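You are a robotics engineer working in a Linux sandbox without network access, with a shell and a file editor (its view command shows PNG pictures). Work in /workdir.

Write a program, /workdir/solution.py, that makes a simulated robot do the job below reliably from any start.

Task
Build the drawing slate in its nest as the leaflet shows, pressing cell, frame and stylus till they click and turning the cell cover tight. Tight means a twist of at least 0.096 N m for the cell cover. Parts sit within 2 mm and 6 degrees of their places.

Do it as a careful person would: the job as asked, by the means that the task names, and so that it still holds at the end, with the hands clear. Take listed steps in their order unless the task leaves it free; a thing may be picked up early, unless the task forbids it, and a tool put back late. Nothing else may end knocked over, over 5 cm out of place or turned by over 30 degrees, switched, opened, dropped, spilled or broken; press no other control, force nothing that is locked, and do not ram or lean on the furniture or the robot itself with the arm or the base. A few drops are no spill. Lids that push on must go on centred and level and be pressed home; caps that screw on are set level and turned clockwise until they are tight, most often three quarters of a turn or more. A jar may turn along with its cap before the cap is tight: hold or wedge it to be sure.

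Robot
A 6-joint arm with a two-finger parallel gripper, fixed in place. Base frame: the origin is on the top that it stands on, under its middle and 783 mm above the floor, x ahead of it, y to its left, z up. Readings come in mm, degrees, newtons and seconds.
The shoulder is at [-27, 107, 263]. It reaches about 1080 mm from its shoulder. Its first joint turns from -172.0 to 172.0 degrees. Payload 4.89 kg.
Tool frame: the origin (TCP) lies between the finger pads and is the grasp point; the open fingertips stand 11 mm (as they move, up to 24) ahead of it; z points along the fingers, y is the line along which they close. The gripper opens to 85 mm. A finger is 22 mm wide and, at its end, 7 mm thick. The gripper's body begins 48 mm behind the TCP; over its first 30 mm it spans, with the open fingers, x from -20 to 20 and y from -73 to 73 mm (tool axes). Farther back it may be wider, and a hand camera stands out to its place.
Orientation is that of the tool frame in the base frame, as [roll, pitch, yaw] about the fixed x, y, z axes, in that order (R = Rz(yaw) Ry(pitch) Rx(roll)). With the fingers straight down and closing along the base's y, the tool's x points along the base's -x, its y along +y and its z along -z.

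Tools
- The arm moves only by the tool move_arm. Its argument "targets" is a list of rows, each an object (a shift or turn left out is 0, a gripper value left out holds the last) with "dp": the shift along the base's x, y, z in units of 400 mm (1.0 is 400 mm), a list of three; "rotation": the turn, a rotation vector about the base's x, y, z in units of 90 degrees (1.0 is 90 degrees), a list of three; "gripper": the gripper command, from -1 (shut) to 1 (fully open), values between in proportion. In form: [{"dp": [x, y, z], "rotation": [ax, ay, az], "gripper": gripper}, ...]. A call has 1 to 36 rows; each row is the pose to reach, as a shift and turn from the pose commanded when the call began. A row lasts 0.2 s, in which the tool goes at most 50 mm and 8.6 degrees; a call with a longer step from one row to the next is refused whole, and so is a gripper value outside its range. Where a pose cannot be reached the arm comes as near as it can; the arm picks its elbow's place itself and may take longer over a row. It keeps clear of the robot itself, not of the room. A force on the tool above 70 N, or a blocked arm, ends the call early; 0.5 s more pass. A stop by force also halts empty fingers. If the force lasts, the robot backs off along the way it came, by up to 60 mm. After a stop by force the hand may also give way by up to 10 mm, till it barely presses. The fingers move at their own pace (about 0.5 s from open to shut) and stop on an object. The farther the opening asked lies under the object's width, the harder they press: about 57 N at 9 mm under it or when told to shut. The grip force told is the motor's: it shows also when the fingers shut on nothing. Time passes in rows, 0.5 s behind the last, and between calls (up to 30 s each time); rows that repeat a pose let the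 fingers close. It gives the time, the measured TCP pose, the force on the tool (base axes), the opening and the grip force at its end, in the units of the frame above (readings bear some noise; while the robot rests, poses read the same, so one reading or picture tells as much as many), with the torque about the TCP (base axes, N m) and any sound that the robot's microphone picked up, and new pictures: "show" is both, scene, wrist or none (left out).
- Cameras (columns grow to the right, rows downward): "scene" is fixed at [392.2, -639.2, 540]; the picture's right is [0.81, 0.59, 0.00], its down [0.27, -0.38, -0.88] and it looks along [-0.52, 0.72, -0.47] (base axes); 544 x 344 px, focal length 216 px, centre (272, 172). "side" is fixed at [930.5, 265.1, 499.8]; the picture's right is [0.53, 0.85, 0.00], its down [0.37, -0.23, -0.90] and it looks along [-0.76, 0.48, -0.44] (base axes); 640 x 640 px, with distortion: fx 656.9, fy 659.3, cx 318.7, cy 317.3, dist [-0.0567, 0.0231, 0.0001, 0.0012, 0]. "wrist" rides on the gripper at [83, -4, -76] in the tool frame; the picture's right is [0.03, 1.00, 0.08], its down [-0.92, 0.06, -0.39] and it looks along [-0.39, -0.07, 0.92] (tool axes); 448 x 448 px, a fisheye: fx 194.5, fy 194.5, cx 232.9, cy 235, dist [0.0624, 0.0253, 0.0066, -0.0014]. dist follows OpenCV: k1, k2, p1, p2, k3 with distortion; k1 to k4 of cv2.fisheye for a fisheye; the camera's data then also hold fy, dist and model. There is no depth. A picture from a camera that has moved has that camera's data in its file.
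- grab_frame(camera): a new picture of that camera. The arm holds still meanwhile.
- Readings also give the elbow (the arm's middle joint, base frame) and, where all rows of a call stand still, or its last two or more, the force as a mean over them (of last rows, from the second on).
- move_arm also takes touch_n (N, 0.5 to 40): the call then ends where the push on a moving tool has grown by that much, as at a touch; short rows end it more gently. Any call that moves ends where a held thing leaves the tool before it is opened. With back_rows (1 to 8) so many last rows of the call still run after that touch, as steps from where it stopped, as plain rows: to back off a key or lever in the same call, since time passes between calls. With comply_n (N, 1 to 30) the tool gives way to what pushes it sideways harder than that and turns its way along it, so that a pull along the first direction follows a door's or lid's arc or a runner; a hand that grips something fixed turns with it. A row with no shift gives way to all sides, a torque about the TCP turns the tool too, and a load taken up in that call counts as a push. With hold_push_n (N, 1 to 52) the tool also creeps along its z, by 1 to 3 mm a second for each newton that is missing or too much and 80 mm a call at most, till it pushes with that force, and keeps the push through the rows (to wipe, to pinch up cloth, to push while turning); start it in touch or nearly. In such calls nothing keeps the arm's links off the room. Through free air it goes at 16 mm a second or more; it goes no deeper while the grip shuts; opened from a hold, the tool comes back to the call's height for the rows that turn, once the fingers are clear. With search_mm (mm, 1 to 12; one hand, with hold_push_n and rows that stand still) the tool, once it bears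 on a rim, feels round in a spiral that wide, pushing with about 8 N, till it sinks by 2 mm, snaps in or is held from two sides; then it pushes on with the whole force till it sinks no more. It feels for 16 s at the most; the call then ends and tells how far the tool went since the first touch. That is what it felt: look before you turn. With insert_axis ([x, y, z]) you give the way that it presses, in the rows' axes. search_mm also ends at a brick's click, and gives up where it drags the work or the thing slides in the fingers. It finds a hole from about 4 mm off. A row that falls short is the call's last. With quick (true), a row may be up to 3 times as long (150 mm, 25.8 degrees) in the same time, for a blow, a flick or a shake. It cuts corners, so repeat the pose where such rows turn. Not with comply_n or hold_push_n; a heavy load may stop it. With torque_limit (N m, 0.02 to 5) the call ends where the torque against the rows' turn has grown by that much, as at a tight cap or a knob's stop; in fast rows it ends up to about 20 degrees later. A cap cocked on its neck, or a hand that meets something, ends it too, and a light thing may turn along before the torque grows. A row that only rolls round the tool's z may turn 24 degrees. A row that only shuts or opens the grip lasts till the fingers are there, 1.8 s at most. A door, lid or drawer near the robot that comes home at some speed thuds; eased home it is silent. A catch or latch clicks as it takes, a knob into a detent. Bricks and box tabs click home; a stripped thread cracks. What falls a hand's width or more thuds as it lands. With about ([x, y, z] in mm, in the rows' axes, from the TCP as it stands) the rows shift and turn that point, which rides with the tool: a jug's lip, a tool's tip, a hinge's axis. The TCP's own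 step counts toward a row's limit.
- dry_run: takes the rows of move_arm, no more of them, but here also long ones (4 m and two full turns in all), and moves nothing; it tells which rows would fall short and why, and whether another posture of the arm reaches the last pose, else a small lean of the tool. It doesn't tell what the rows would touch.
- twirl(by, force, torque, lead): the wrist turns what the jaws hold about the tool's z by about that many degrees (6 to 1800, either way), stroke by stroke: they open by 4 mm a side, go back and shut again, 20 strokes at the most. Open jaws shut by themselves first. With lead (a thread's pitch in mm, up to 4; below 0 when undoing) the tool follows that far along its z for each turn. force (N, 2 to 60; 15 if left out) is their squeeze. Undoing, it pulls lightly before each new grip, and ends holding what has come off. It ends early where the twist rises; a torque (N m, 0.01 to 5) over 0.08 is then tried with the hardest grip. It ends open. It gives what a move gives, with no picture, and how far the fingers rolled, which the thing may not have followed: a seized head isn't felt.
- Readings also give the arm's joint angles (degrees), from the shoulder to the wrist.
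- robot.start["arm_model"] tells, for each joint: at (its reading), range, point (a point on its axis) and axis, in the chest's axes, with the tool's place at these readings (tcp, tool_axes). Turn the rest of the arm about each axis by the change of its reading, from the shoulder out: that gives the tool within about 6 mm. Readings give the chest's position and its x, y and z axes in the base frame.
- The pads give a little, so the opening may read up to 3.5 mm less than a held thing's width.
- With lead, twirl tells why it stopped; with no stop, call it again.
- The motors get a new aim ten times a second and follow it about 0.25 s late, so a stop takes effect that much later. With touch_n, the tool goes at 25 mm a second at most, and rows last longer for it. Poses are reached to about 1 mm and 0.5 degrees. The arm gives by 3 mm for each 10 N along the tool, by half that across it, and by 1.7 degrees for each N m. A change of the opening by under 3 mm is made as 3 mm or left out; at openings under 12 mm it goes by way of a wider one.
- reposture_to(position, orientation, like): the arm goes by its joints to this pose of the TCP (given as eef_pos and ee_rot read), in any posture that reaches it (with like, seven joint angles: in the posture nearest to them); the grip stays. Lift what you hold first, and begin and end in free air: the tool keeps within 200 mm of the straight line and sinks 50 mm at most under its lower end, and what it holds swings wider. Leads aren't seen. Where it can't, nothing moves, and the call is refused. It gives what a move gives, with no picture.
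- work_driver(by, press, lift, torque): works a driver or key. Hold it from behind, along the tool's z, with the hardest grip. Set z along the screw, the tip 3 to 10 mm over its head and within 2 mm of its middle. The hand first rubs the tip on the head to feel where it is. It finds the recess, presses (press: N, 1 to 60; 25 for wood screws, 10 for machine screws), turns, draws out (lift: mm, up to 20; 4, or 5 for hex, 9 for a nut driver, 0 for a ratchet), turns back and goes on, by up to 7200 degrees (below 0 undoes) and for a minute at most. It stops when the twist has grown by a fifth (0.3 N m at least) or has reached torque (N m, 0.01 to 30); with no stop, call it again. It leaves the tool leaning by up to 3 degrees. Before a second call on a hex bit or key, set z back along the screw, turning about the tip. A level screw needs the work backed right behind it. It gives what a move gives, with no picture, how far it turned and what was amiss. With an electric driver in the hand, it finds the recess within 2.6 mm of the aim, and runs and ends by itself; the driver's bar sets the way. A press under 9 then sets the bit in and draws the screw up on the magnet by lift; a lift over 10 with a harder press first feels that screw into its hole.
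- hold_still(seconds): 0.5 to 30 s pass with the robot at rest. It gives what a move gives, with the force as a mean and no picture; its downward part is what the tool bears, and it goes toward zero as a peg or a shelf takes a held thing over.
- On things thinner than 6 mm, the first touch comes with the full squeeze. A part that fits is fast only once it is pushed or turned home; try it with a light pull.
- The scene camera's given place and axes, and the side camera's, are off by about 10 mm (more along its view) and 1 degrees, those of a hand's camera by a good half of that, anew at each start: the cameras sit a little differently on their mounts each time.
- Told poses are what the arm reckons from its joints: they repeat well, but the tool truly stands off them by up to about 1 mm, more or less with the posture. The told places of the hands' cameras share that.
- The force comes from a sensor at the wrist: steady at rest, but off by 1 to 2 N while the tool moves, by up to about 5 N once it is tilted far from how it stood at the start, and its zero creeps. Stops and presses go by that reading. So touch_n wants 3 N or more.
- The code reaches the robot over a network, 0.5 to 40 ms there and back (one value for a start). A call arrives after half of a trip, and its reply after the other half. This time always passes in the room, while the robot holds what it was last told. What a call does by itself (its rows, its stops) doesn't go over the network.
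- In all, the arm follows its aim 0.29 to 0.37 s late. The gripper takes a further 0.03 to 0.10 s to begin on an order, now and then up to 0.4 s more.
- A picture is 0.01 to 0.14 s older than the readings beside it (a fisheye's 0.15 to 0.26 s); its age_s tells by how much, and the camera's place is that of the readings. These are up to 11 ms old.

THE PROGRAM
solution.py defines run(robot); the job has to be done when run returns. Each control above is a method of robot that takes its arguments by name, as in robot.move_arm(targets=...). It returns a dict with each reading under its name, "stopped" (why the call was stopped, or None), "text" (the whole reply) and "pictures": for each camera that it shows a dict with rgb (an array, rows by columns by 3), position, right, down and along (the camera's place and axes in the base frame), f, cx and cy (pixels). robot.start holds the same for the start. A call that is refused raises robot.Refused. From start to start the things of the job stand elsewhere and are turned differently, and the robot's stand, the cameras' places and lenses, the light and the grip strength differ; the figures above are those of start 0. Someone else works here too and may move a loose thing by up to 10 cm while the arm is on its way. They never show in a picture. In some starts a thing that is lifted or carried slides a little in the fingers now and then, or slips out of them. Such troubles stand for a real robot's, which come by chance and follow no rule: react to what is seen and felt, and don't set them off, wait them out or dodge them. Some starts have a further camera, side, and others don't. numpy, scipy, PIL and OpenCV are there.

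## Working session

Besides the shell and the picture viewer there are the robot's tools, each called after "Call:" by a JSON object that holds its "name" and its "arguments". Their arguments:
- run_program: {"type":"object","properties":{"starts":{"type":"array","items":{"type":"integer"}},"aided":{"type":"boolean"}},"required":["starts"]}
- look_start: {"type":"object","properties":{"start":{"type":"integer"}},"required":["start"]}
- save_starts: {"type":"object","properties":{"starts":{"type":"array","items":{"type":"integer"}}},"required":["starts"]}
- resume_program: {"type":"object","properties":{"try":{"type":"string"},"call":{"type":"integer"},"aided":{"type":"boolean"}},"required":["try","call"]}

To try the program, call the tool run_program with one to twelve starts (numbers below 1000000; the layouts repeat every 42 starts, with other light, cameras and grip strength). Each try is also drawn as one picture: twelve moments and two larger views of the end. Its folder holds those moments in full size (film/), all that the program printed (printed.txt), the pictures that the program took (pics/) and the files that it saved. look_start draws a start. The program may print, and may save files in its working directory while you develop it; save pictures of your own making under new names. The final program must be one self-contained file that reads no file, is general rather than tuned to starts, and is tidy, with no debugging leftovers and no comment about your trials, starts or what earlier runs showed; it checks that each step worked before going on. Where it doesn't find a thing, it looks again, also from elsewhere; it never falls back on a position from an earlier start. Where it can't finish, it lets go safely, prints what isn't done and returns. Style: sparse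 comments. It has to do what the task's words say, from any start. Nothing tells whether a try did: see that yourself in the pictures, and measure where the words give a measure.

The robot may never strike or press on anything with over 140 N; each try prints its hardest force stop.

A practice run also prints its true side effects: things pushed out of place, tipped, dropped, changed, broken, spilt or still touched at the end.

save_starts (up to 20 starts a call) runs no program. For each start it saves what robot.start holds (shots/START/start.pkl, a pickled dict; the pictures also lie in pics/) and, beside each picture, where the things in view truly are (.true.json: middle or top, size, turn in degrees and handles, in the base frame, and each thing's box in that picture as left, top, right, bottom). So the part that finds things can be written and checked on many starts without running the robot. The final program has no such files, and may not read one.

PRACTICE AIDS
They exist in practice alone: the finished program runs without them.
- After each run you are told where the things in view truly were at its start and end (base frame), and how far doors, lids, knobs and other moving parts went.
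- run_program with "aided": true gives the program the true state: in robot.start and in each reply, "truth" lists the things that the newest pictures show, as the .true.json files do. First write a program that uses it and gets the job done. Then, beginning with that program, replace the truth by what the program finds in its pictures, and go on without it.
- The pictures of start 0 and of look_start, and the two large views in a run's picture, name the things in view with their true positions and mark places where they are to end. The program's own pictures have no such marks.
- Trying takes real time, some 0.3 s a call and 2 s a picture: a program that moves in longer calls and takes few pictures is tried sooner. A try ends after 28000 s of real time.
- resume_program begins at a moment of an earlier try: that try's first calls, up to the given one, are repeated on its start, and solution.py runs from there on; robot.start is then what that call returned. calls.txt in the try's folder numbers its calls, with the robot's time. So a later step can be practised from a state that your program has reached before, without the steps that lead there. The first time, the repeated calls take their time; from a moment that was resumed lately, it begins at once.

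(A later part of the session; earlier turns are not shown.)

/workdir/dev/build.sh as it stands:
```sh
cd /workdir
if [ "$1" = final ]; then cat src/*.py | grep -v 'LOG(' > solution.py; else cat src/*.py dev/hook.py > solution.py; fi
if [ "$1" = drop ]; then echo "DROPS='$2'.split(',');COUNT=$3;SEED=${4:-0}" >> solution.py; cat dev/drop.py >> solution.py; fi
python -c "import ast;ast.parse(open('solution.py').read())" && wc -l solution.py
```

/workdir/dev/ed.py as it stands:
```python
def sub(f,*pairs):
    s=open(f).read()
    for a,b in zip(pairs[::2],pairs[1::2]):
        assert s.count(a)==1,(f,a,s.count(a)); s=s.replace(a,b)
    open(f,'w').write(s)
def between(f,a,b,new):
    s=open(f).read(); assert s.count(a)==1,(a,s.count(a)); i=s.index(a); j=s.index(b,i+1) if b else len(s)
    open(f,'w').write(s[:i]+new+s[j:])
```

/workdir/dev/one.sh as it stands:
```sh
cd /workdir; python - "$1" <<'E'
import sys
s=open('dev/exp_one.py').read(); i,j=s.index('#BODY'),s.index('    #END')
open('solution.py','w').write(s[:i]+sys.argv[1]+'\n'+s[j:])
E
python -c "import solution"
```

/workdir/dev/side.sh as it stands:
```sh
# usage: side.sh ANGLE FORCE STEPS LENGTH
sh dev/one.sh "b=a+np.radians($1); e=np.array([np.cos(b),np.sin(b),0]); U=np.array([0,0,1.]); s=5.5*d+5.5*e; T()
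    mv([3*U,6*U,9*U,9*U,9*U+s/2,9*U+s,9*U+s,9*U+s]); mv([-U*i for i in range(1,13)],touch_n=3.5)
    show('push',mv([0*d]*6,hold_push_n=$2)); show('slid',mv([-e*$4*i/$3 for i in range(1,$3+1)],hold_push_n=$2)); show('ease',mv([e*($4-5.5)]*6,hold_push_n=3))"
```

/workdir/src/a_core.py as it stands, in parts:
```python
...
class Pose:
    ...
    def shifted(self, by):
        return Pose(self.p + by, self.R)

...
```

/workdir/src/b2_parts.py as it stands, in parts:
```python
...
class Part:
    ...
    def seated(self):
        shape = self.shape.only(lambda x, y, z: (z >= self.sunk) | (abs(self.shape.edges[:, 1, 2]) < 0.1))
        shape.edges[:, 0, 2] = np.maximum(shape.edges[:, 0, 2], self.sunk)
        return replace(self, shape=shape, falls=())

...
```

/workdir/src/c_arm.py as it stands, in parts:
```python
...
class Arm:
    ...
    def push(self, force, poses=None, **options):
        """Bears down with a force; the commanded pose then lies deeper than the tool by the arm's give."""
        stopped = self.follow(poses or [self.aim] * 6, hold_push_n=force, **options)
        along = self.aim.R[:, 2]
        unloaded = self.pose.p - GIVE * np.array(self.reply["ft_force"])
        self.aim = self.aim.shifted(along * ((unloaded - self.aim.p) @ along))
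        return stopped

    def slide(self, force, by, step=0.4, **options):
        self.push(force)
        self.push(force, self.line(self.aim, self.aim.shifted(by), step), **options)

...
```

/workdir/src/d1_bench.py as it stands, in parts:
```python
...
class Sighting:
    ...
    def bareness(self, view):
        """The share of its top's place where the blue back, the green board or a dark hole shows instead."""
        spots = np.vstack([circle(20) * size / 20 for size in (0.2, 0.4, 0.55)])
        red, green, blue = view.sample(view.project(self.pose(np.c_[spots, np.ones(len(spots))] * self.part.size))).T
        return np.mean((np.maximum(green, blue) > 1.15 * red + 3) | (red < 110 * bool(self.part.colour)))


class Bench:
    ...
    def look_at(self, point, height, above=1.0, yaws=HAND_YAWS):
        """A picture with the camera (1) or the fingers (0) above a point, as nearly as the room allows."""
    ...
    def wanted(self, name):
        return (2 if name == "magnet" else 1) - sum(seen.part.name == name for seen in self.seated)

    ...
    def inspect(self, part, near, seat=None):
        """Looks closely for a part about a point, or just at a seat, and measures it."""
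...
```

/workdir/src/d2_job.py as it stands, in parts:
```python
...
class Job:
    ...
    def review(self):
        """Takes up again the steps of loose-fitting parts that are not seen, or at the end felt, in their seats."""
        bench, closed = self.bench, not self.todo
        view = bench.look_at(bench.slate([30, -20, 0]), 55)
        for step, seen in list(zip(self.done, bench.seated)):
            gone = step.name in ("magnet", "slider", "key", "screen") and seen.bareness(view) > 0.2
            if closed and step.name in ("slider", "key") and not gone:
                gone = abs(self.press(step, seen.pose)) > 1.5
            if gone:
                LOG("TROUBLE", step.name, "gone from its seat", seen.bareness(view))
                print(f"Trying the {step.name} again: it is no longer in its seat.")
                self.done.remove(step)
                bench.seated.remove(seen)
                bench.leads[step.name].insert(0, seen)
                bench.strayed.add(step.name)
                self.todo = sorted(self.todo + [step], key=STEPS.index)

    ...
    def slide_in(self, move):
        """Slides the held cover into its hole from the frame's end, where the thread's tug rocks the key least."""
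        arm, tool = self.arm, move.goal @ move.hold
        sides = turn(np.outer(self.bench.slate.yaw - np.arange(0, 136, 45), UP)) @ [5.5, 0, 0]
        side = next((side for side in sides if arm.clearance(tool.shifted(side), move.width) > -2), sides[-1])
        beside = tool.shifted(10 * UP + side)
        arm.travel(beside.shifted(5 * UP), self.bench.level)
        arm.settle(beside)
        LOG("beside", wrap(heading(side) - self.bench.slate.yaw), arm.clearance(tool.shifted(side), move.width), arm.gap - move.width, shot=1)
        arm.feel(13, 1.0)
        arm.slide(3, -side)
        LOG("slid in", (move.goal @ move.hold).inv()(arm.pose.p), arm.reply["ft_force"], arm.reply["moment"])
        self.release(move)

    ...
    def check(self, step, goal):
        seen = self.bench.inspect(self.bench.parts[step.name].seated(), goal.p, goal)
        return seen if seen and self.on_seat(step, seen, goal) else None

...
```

Call:
{"name": "resume_program", "arguments": {"try": "110_start8434", "call": 376, "aided": true}}

```text
start 8434: the program ran to its end; ended at 1357 s after 371 calls; force stops 0; side effects: none; picture: runs/114_start8434/film.png
truly, at the start (base frame, mm): round magnet middle [517.0, -534.0, 10.0], turned -46.0 degrees; round magnet middle [584.0, -596.0, 10.0], turned 137.0 degrees; slate circuit board middle [430.0, -347.0, 10.0], turned 138.0 degrees; erase key middle [675.0, -543.0, 0.0], turned -175.0 degrees; lock slider middle [520.0, -560.0, 9.0], turned 175.0 degrees; screen panel middle [345.0, -274.0, 10.0], turned 155.0 degrees; coin cell middle [658.0, -655.0, 9.0], turned 142.0 degrees; slate frame middle [426.0, -134.0, 7.0], turned -116.0 degrees; cell cover middle [542.0, -473.0, 1.0], turned -172.0 degrees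; stylus middle [609.0, -231.0, -2.0], turned 150.0 degrees; slate parts board middle [404.0, -278.0, 3.0], turned -42.0 degrees
truly, at the end (base frame, mm): erase key middle [693.0, -484.0, 17.0], turned -143.0 degrees; lock slider middle [652.0, -476.0, 13.0], turned 139.0 degrees; screen panel middle [650.0, -425.0, 13.0], turned 140.0 degrees; slate frame middle [664.0, -436.0, 18.0], turned -41.0 degrees; cell cover middle [714.0, -459.0, 22.0], turned -146.0 degrees; stylus middle [609.0, -231.0, -2.0], turned 150.0 degrees; slate back middle [664.0, -436.0, 8.0], turned -41.0 degrees; small parts board middle [605.0, -612.0, 1.0], turned -41.0 degrees; slate leaflet middle [926.0, -636.0, 126.0], turned -42.0 degrees; slate parts board middle [404.0, -278.0, 3.0], turned -42.0 degrees; battery middle [974.0, -302.0, 4.0], turned 134.0 degrees; front shell middle [950.0, -264.0, 4.0], turned -48.0 degrees; battery middle [705.0, -112.0, 4.0], turned 143.0 degrees; toy handle number three middle [982.0, -294.0, 0.0], turned 134.0 degrees; toy handle number two middle [712.0, -103.0, 0.0], turned 143.0 degrees; battery lead middle [985.0, -264.0, 10.0]
Trying the key again: it is no longer in its seat.
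Trying the key again: the key is off its seat.
troubles 2
```

```bash
cd /workdir && grep -v -E "twist|brisk|stroke|turned|poke|cover" $(ls -d runs/* | tail -1)/log.txt | cut -c1-130 | head -44
```

```text
  857 #6 press slider -0.53
  859 #6 HEIGHT slider -0.63 
  867 #6 press key 3.74
  869 #6 HEIGHT key 3.74 
  870 #6 TROUBLE key gone from its seat 0.00
  880 #8 inspect key [ 51.45 -18.16 9.1 ] 24.34 14.42 [0.47 0.48] True | err [ 0.55 0.65 -1.68] -138.31 tilt 47
  891 #11 inspect key [-13.24 -30.4 30. ] 12.06 0.00 [0.08 0.12] False | err [-58.19 34.04 18.62] 0.00 tilt 47
  924 #22 inspect key [ 51.88 -21.9 13.32] 80.93 42.51 [0.79 0.51] False | err [0.37 0.31 0.41] 0.00 tilt 47
  924 #22 choose 73.27 13.85 [ 0. 0. 25.43] lean 0.00 yaw -15.00
  934 #23 pre [-0.09 -0.06 -0.65] [0.73 0.51 0.62] | err [0.28 0.25 2.99] -89.64 tilt 47
  939 #23 touched 0.11
  943 #24 grip [-0.13 0. -0.61] -0.35 22.40 | hand [ 0.46 -0.44 -1.64] -82 tilt 49
  951 #25 shelved [-0.2 0.15 5.82] | hand [-0.87 -0.62 -1.33] -83 tilt 49
  963 #29 inspect key [-26.17 0.03 12.6 ] 17.29 0.00 [0.51 0.72] False | err [-0.13 -0.43 -0.7 ] 0.00 tilt 0
  963 #29 choose 65.93 13.85 [ 0. 0. 26.9] lean 0.00 yaw 45.00
  997 #30 pre [-0.22 0.3 0.54] [0.48 0.72 0.8 ] | err [-0.36 -0.14 -0.16] -0.00 tilt 0
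 1005 #31 grip [-0.1 0. 0.21] -0.35 15.50 | hand [ 0.16 -0.08 -4.14] -51 tilt 0
 1010 #32 carried -0.35 | hand [ 1.29 -1.1 -3.84] -50 tilt 0
 1089 #42 inspect key [ 52.37 -16.53 9.33] -32.77 0.00 [0.34 0.37] False | err [0.68 1.84 0.07] -0.00 tilt 0
 1089 #42 TROUBLE key the key is off its seat
 1102 #44 inspect key [ 54.78 -19.97 10.44] 127.60 25.98 [0.59 0.69] False | err [0.57 0.37 0.55] -0.00 tilt 0
 1102 #44 choose 68.12 13.85 [ 0. 0. 25.43] lean 0.00 yaw 0.00
 1109 #45 pre [ 0.11 -0.09 -0.1 ] [0.56 0.69 0.49] | err [0.68 0.28 3.68] -24.41 tilt 0
 1126 #45 touched 1.62
 1130 #46 grip [ 0.44 0. -1.72] -0.35 18.90 | hand [-0.64 0.1 0.17] 25 tilt 1
 1138 #47 shelved [-0.19 0.06 4.71] | hand [ 0.28 -0.65 0.66] 24 tilt 1
 1153 #51 inspect key [-18.61 -0.91 13.31] -21.58 0.00 [0.2 0.8 0.71] False | err [-0.01 -0.08 0.02] 0.00 tilt 0
 1153 #51 choose 62.17 13.85 [ 0. 0. 26.9] lean 0.00 yaw 45.00
 1188 #52 pre [-0.04 -0.01 -0.08] [0.2 0.79 0.7 0.69] | err [-0.05 -0.09 -0.06] -0.00 tilt 0
 1197 #53 grip [ 0.1 -0. 0.51] -0.35 16.90 | hand [-0.87 -0.46 -4.34] 31 tilt 0
 1202 #54 carried -0.35 | hand [ 0.07 -0.93 -4.24] 31 tilt 0
 1309 #65 inspect key [ 53.7 -17.58 12.34] 74.54 5.68 [0.69 0.47 0.41] False | err [-0.5 0.55 3.06] 0.00 tilt 0
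 1309 #65 CHECK key [1.28 0.42 3.74] 74.54 5.60
 1322 #65 press key -0.72
 1324 #65 HEIGHT key -0.72 
 1340 #66 press slider -0.27
 1342 #66 HEIGHT slider -0.27 
 1350 #66 press key -0.56
 1351 #66 HEIGHT key -0.56 
```

```bash
cd /workdir && cat > dev/e.py <<'E'
from ed import *
sub('src/d2_job.py','''        seen = self.bench.inspect(self.bench.parts[step.name].seated(), goal.p, goal)
''','''        bench, part = self.bench, self.bench.parts[step.name].seated()
        if step.name == "key" and not bench.wanted("frame"):  # too little of it shows for a fit
            seen = Sighting(part, goal, [bench.look_at(goal.p, 50)])
            return seen if seen.bareness(*seen.views) < 0.2 else None
        seen = bench.inspect(part, goal.p, goal)
''')
E
python dev/e.py && sh dev/build.sh && python dev/mkfin.py 089_start8434 8 8 9; sed -n 367,376p runs/089_start8434/calls.txt | tr '\n' ';'
```

```text
1854 solution.py
367 670.1 s move_arm;368 674.2 s move_arm;369 675.6 s move_arm;370 677.5 s move_arm;371 678.8 s move_arm;372 682.0 s move_arm;373 684.4 s move_arm;374 684.4 s grab_frame;375 688.5 s move_arm;376 690.1 s move_arm;
```

Call:
{"name": "resume_program", "arguments": {"try": "089_start8434", "call": 371, "aided": true}}

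```text
start 8434: the program ran to its end; ended at 1123 s after 233 calls; force stops 0; side effects: none; picture: runs/115_start8434/film.png
truly, at the start (base frame, mm): round magnet middle [517.0, -534.0, 10.0], turned -46.0 degrees; round magnet middle [584.0, -596.0, 10.0], turned 137.0 degrees; slate circuit board middle [430.0, -347.0, 10.0], turned 138.0 degrees; erase key middle [675.0, -543.0, 0.0], turned -175.0 degrees; lock slider middle [520.0, -560.0, 9.0], turned 175.0 degrees; screen panel middle [345.0, -274.0, 10.0], turned 155.0 degrees; coin cell middle [658.0, -655.0, 9.0], turned 142.0 degrees; slate frame middle [426.0, -134.0, 7.0], turned -116.0 degrees; cell cover middle [542.0, -473.0, 1.0], turned -172.0 degrees; stylus middle [609.0, -231.0, -2.0], turned 150.0 degrees; slate parts board middle [404.0, -278.0, 3.0], turned -42.0 degrees
truly, at the end (base frame, mm): erase key middle [692.0, -484.0, 17.0], turned 90.0 degrees; lock slider middle [651.0, -475.0, 13.0], turned 139.0 degrees; screen panel middle [650.0, -425.0, 13.0], turned 139.0 degrees; slate frame middle [664.0, -436.0, 18.0], turned -41.0 degrees; cell cover middle [713.0, -458.0, 22.0], turned -151.0 degrees; stylus middle [609.0, -231.0, -2.0], turned 150.0 degrees; slate back middle [664.0, -436.0, 8.0], turned -41.0 degrees; small parts board middle [605.0, -612.0, 1.0], turned -41.0 degrees; slate leaflet middle [926.0, -636.0, 126.0], turned -42.0 degrees; slate parts board middle [404.0, -278.0, 3.0], turned -42.0 degrees; battery middle [974.0, -302.0, 4.0], turned 134.0 degrees; front shell middle [950.0, -264.0, 4.0], turned -48.0 degrees; battery middle [705.0, -112.0, 4.0], turned 143.0 degrees; toy handle number three middle [982.0, -294.0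, 0.0], turned 134.0 degrees; toy handle number two middle [712.0, -103.0, 0.0], turned 143.0 degrees; battery lead middle [985.0, -264.0, 10.0]
Trying the slider again: it is no longer in its seat.
Trying the key again: it is no longer in its seat.
troubles 2
```

```bash
cd /workdir && grep -v -E "twist|brisk|stroke|turned|poke| pre " $(ls -d runs/* | tail -1)/log.txt | cut -c1-130 | head -54
```

```text
  700 #2 inspect cover [53.2 15.62 14.68] -163.03 0.00 [0.81 0.4 0.68] False | err [ 0.24 0.68 -0.99] -0.00 tilt 0
  700 #2 CHECK cover [0.78 0.29 0.73] -163.03 0.18
  708 #5 inspect cover [53.09 15.95 14. ] -163.47 0.00 [0.71 0.68] False | err [ 0.37 1.01 -1.67] 0.00 tilt 0
  708 #5 CHECK cover [0.67 0.62 0.05] -163.47 0.18
  859 #5 press cover -0.73
  861 #5 HEIGHT cover -0.73 
  877 #6 press slider 4.63
  879 #6 HEIGHT slider 4.03 
  880 #6 TROUBLE slider gone from its seat 0.00
  886 #6 press key 6.70
  888 #6 HEIGHT key 6.70 
  889 #6 TROUBLE key gone from its seat 0.16
  904 #9 slot [0.46 0.2 0.31] | err [ 0.05 1.34 -2.08] 0.69 tilt 0
  904 #9 CHECK slider [ 0.65 0.11 -1.32] 0.34 1.30
  918 #12 slot [0.48 0.19 0.31] | err [-0.04 1.51 -2.23] 1.26 tilt 0
  918 #12 CHECK slider [ 0.24 0.2 -1.46] 0.91 2.86
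  927 #12 press slider -0.67
  929 #12 HEIGHT slider -0.67 
  942 #14 inspect key [ 66.9 -14.96 16.57] 90.52 0.00 [0.7 0.67] False | err [-0.3 0.55 0.34] -0.00 tilt 0
  942 #14 CHECK key [14.48 3.04 7.97] 90.52 0.18
  942 #14 choose 72.01 13.85 [ 0. 0. 26.9] lean 0.00 yaw 45.00
  988 #16 grip [0.1 0. 0.58] 0.15 15.00 | hand [-0.74 -0.43 -4.53] -89 tilt 0
  995 #17 carried 0.15 | hand [ 0.55 -0.63 -4.53] -88 tilt 0
 1088 #26 press key -0.58
 1090 #26 HEIGHT key -0.58 
 1107 #27 press slider -0.45
 1109 #27 HEIGHT slider -0.55 
 1116 #27 press key -0.78
 1118 #27 HEIGHT key -0.78 
```

```bash
cd /workdir && cat > dev/e.py <<'E'
from ed import *
sub('src/d2_job.py','bench, closed = self.bench, not self.todo','bench, closed = self.bench, not self.bench.wanted("frame")',
'not seen, or at the end felt, in their seats','not seen, or under the frame felt, in their seats')
E
python dev/e.py && rm -rf bak/src_115 && cp -r src bak/src_115; sh dev/side.sh 180 12 17 7.5
```

```text
(no output)
```

Call:
{"name": "resume_program", "arguments": {"try": "089_start8434", "call": 367, "aided": true}}

```text
start 8434: the program ran to its end; ended at 686 s after 10 calls; force stops 0; side effects: none; picture: runs/116_start8434/film.png
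truly, at the start (base frame, mm): round magnet middle [517.0, -534.0, 10.0], turned -46.0 degrees; round magnet middle [584.0, -596.0, 10.0], turned 137.0 degrees; slate circuit board middle [430.0, -347.0, 10.0], turned 138.0 degrees; erase key middle [675.0, -543.0, 0.0], turned -175.0 degrees; lock slider middle [520.0, -560.0, 9.0], turned 175.0 degrees; screen panel middle [345.0, -274.0, 10.0], turned 155.0 degrees; coin cell middle [658.0, -655.0, 9.0], turned 142.0 degrees; slate frame middle [426.0, -134.0, 7.0], turned -116.0 degrees; cell cover middle [542.0, -473.0, 1.0], turned -172.0 degrees; stylus middle [609.0, -231.0, -2.0], turned 150.0 degrees; slate parts board middle [404.0, -278.0, 3.0], turned -42.0 degrees
truly, at the end (base frame, mm): erase key middle [692.0, -484.0, 17.0], turned 136.0 degrees; lock slider middle [651.0, -475.0, 13.0], turned 139.0 degrees; screen panel middle [650.0, -425.0, 13.0], turned 139.0 degrees; slate frame middle [664.0, -437.0, 18.0], turned -41.0 degrees; cell cover middle [714.0, -459.0, 24.0], turned 157.0 degrees; stylus middle [609.0, -231.0, -2.0], turned 150.0 degrees; slate back middle [664.0, -437.0, 8.0], turned -41.0 degrees; small parts board middle [605.0, -612.0, 1.0], turned -41.0 degrees; slate leaflet middle [926.0, -636.0, 126.0], turned -42.0 degrees; front shell middle [950.0, -264.0, 4.0], turned -48.0 degrees; toy handle number three middle [982.0, -294.0, 0.0], turned 134.0 degrees; battery middle [705.0, -112.0, 4.0], turned 143.0 degrees; toy handle number two middle [712.0, -103.0, 0.0], turned 143.0 degrees; slate parts board middle [404.0, -278.0, 3.0], turned -42.0 degrees; front shell middle [676.0, -78.0, 4.0], turned -39.0 degrees
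[ 709.6 -454.6   41.2] [179.8, 0.0, 94.5] [0.1, -0.4, 1.7] [0.02, 0.0, 0.02]
[ 0.75470958 -0.65605903  0.        ]
    [('ver', 709.0, -455.0, 25.0, 1, 155.0), ('ame', 663.0, -436.0, 18.0, 0, -41.0), ('key', 692.0, -484.0, 17.0, 0, 137.0)]
push [710.3, -455.1, 41.0] [-0.9, -0.3, 10.2] [0.13, 0.07, 0.02] 28.1 
slid [713.9, -458.0, 40.9] [-7.0, 7.2, 13.0] [0.16, 0.12, 0.09] 28.1 
ease [713.7, -457.9, 41.1] [0.0, 0.0, 3.6] [0.03, 0.07, 0.03] 28.1 
open [713.7, -457.9, 40.6] [-0.9, -0.3, 2.5] [0.09, -0.05, 0.01] 32.8 
    [('ver', 714.0, -459.0, 24.0, 0, 157.0), ('ame', 664.0, -437.0, 18.0, 0, -41.0), ('key', 692.0, -484.0, 17.0, 0, 136.0)]
    [('ver', 714.0, -459.0, 24.0, 0, 157.0), ('ame', 664.0, -437.0, 18.0, 0, -41.0), ('key', 692.0, -484.0, 17.0, 0, 136.0)]
```

```bash
cd /workdir && sh dev/side.sh -90 12 19 7.5
```

```text
(no output)
```

Call:
{"name": "resume_program", "arguments": {"try": "089_start8434", "call": 367, "aided": true}}

```text
start 8434: the program ran to its end; ended at 687 s after 10 calls; force stops 0; side effects: none; picture: runs/117_start8434/film.png
truly, at the start (base frame, mm): round magnet middle [517.0, -534.0, 10.0], turned -46.0 degrees; round magnet middle [584.0, -596.0, 10.0], turned 137.0 degrees; slate circuit board middle [430.0, -347.0, 10.0], turned 138.0 degrees; erase key middle [675.0, -543.0, 0.0], turned -175.0 degrees; lock slider middle [520.0, -560.0, 9.0], turned 175.0 degrees; screen panel middle [345.0, -274.0, 10.0], turned 155.0 degrees; coin cell middle [658.0, -655.0, 9.0], turned 142.0 degrees; slate frame middle [426.0, -134.0, 7.0], turned -116.0 degrees; cell cover middle [542.0, -473.0, 1.0], turned -172.0 degrees; stylus middle [609.0, -231.0, -2.0], turned 150.0 degrees; slate parts board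 middle [404.0, -278.0, 3.0], turned -42.0 degrees
truly, at the end (base frame, mm): erase key middle [693.0, -483.0, 17.0], turned 131.0 degrees; lock slider middle [652.0, -475.0, 13.0], turned 140.0 degrees; screen panel middle [650.0, -425.0, 13.0], turned 140.0 degrees; slate frame middle [664.0, -436.0, 18.0], turned -40.0 degrees; cell cover middle [714.0, -459.0, 24.0], turned 146.0 degrees; stylus middle [609.0, -231.0, -2.0], turned 150.0 degrees; slate back middle [664.0, -436.0, 8.0], turned -40.0 degrees; small parts board middle [605.0, -612.0, 1.0], turned -41.0 degrees; slate leaflet middle [926.0, -636.0, 126.0], turned -42.0 degrees; front shell middle [950.0, -264.0, 4.0], turned -48.0 degrees; toy handle number three middle [982.0, -294.0, 0.0], turned 134.0 degrees; battery middle [705.0, -112.0, 4.0], turned 143.0 degrees; toy handle number two middle [712.0, -103.0, 0.0], turned 143.0 degrees; slate parts board middle [404.0, -278.0, 3.0], turned -42.0 degrees; front shell middle [676.0, -78.0, 4.0], turned -39.0 degrees
[ 709.6 -454.6   41.2] [179.8, 0.0, 94.5] [0.1, -0.4, 1.7] [0.02, 0.0, 0.02]
[ 0.75470958 -0.65605903  0.        ]
    [('ver', 709.0, -455.0, 25.0, 1, 155.0), ('ame', 663.0, -436.0, 18.0, 0, -41.0), ('key', 692.0, -484.0, 17.0, 0, 137.0)]
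push [710.3, -463.2, 41.0] [-2.5, 2.2, 12.7] [0.07, 0.16, -0.01] 28.1 
slid [713.7, -460.5, 41.0] [-3.7, -6.1, 12.0] [-0.02, 0.14, 0.05] 28.1 
ease [713.9, -458.4, 41.2] [0.6, -1.5, 3.5] [-0.01, -0.03, 0.02] 27.3 
open [714.0, -458.3, 40.6] [-0.5, 0.6, 2.1] [0.03, 0.01, 0.01] 33.3 
    [('ver', 714.0, -459.0, 24.0, 0, 146.0), ('ame', 664.0, -436.0, 18.0, 0, -40.0), ('key', 693.0, -483.0, 17.0, 0, 131.0)]
    [('ver', 714.0, -459.0, 24.0, 0, 146.0), ('ame', 664.0, -436.0, 18.0, 0, -40.0), ('key', 693.0, -483.0, 17.0, 0, 131.0)]
```

```bash
cd /workdir && grep -q "arm.slide(12" src/d2_job.py || { cat > dev/e.py <<'E'
from ed import *
sub('src/d2_job.py','''        arm.slide(3, -side)
''','''        arm.slide(12, -1.4 * side)  # the firm push steadies the slate, but makes the tool lag
        arm.push(3, [arm.aim.shifted(0.4 * side)] * 6)
''')
E
python dev/e.py; }; grep -n -A16 "def slide_in" src/d2_job.py | grep -v LOG; sh dev/build.sh && rm -rf bak/src_118 && cp -r src bak/src_118
```

```text
313:    def slide_in(self, move):
314-        """Slides the held cover into its hole from the frame's end, where the thread's tug rocks the key least."""
315-        arm, tool = self.arm, move.goal @ move.hold
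316-        sides = turn(np.outer(self.bench.slate.yaw - np.arange(0, 136, 45), UP)) @ [5.5, 0, 0]
317-        side = next((side for side in sides if arm.clearance(tool.shifted(side), move.width) > -2), sides[-1])
318-        beside = tool.shifted(10 * UP + side)
319-        arm.travel(beside.shifted(5 * UP), self.bench.level)
320-        arm.settle(beside)
322-        arm.feel(13, 1.0)
323-        arm.slide(12, -1.4 * side)  # the firm push steadies the slate, but makes the tool lag
324-        arm.push(3, [arm.aim.shifted(0.4 * side)] * 6)
326-        self.release(move)
327-
328-    def release(self, move):
329-        arm = self.arm
1855 solution.py
```

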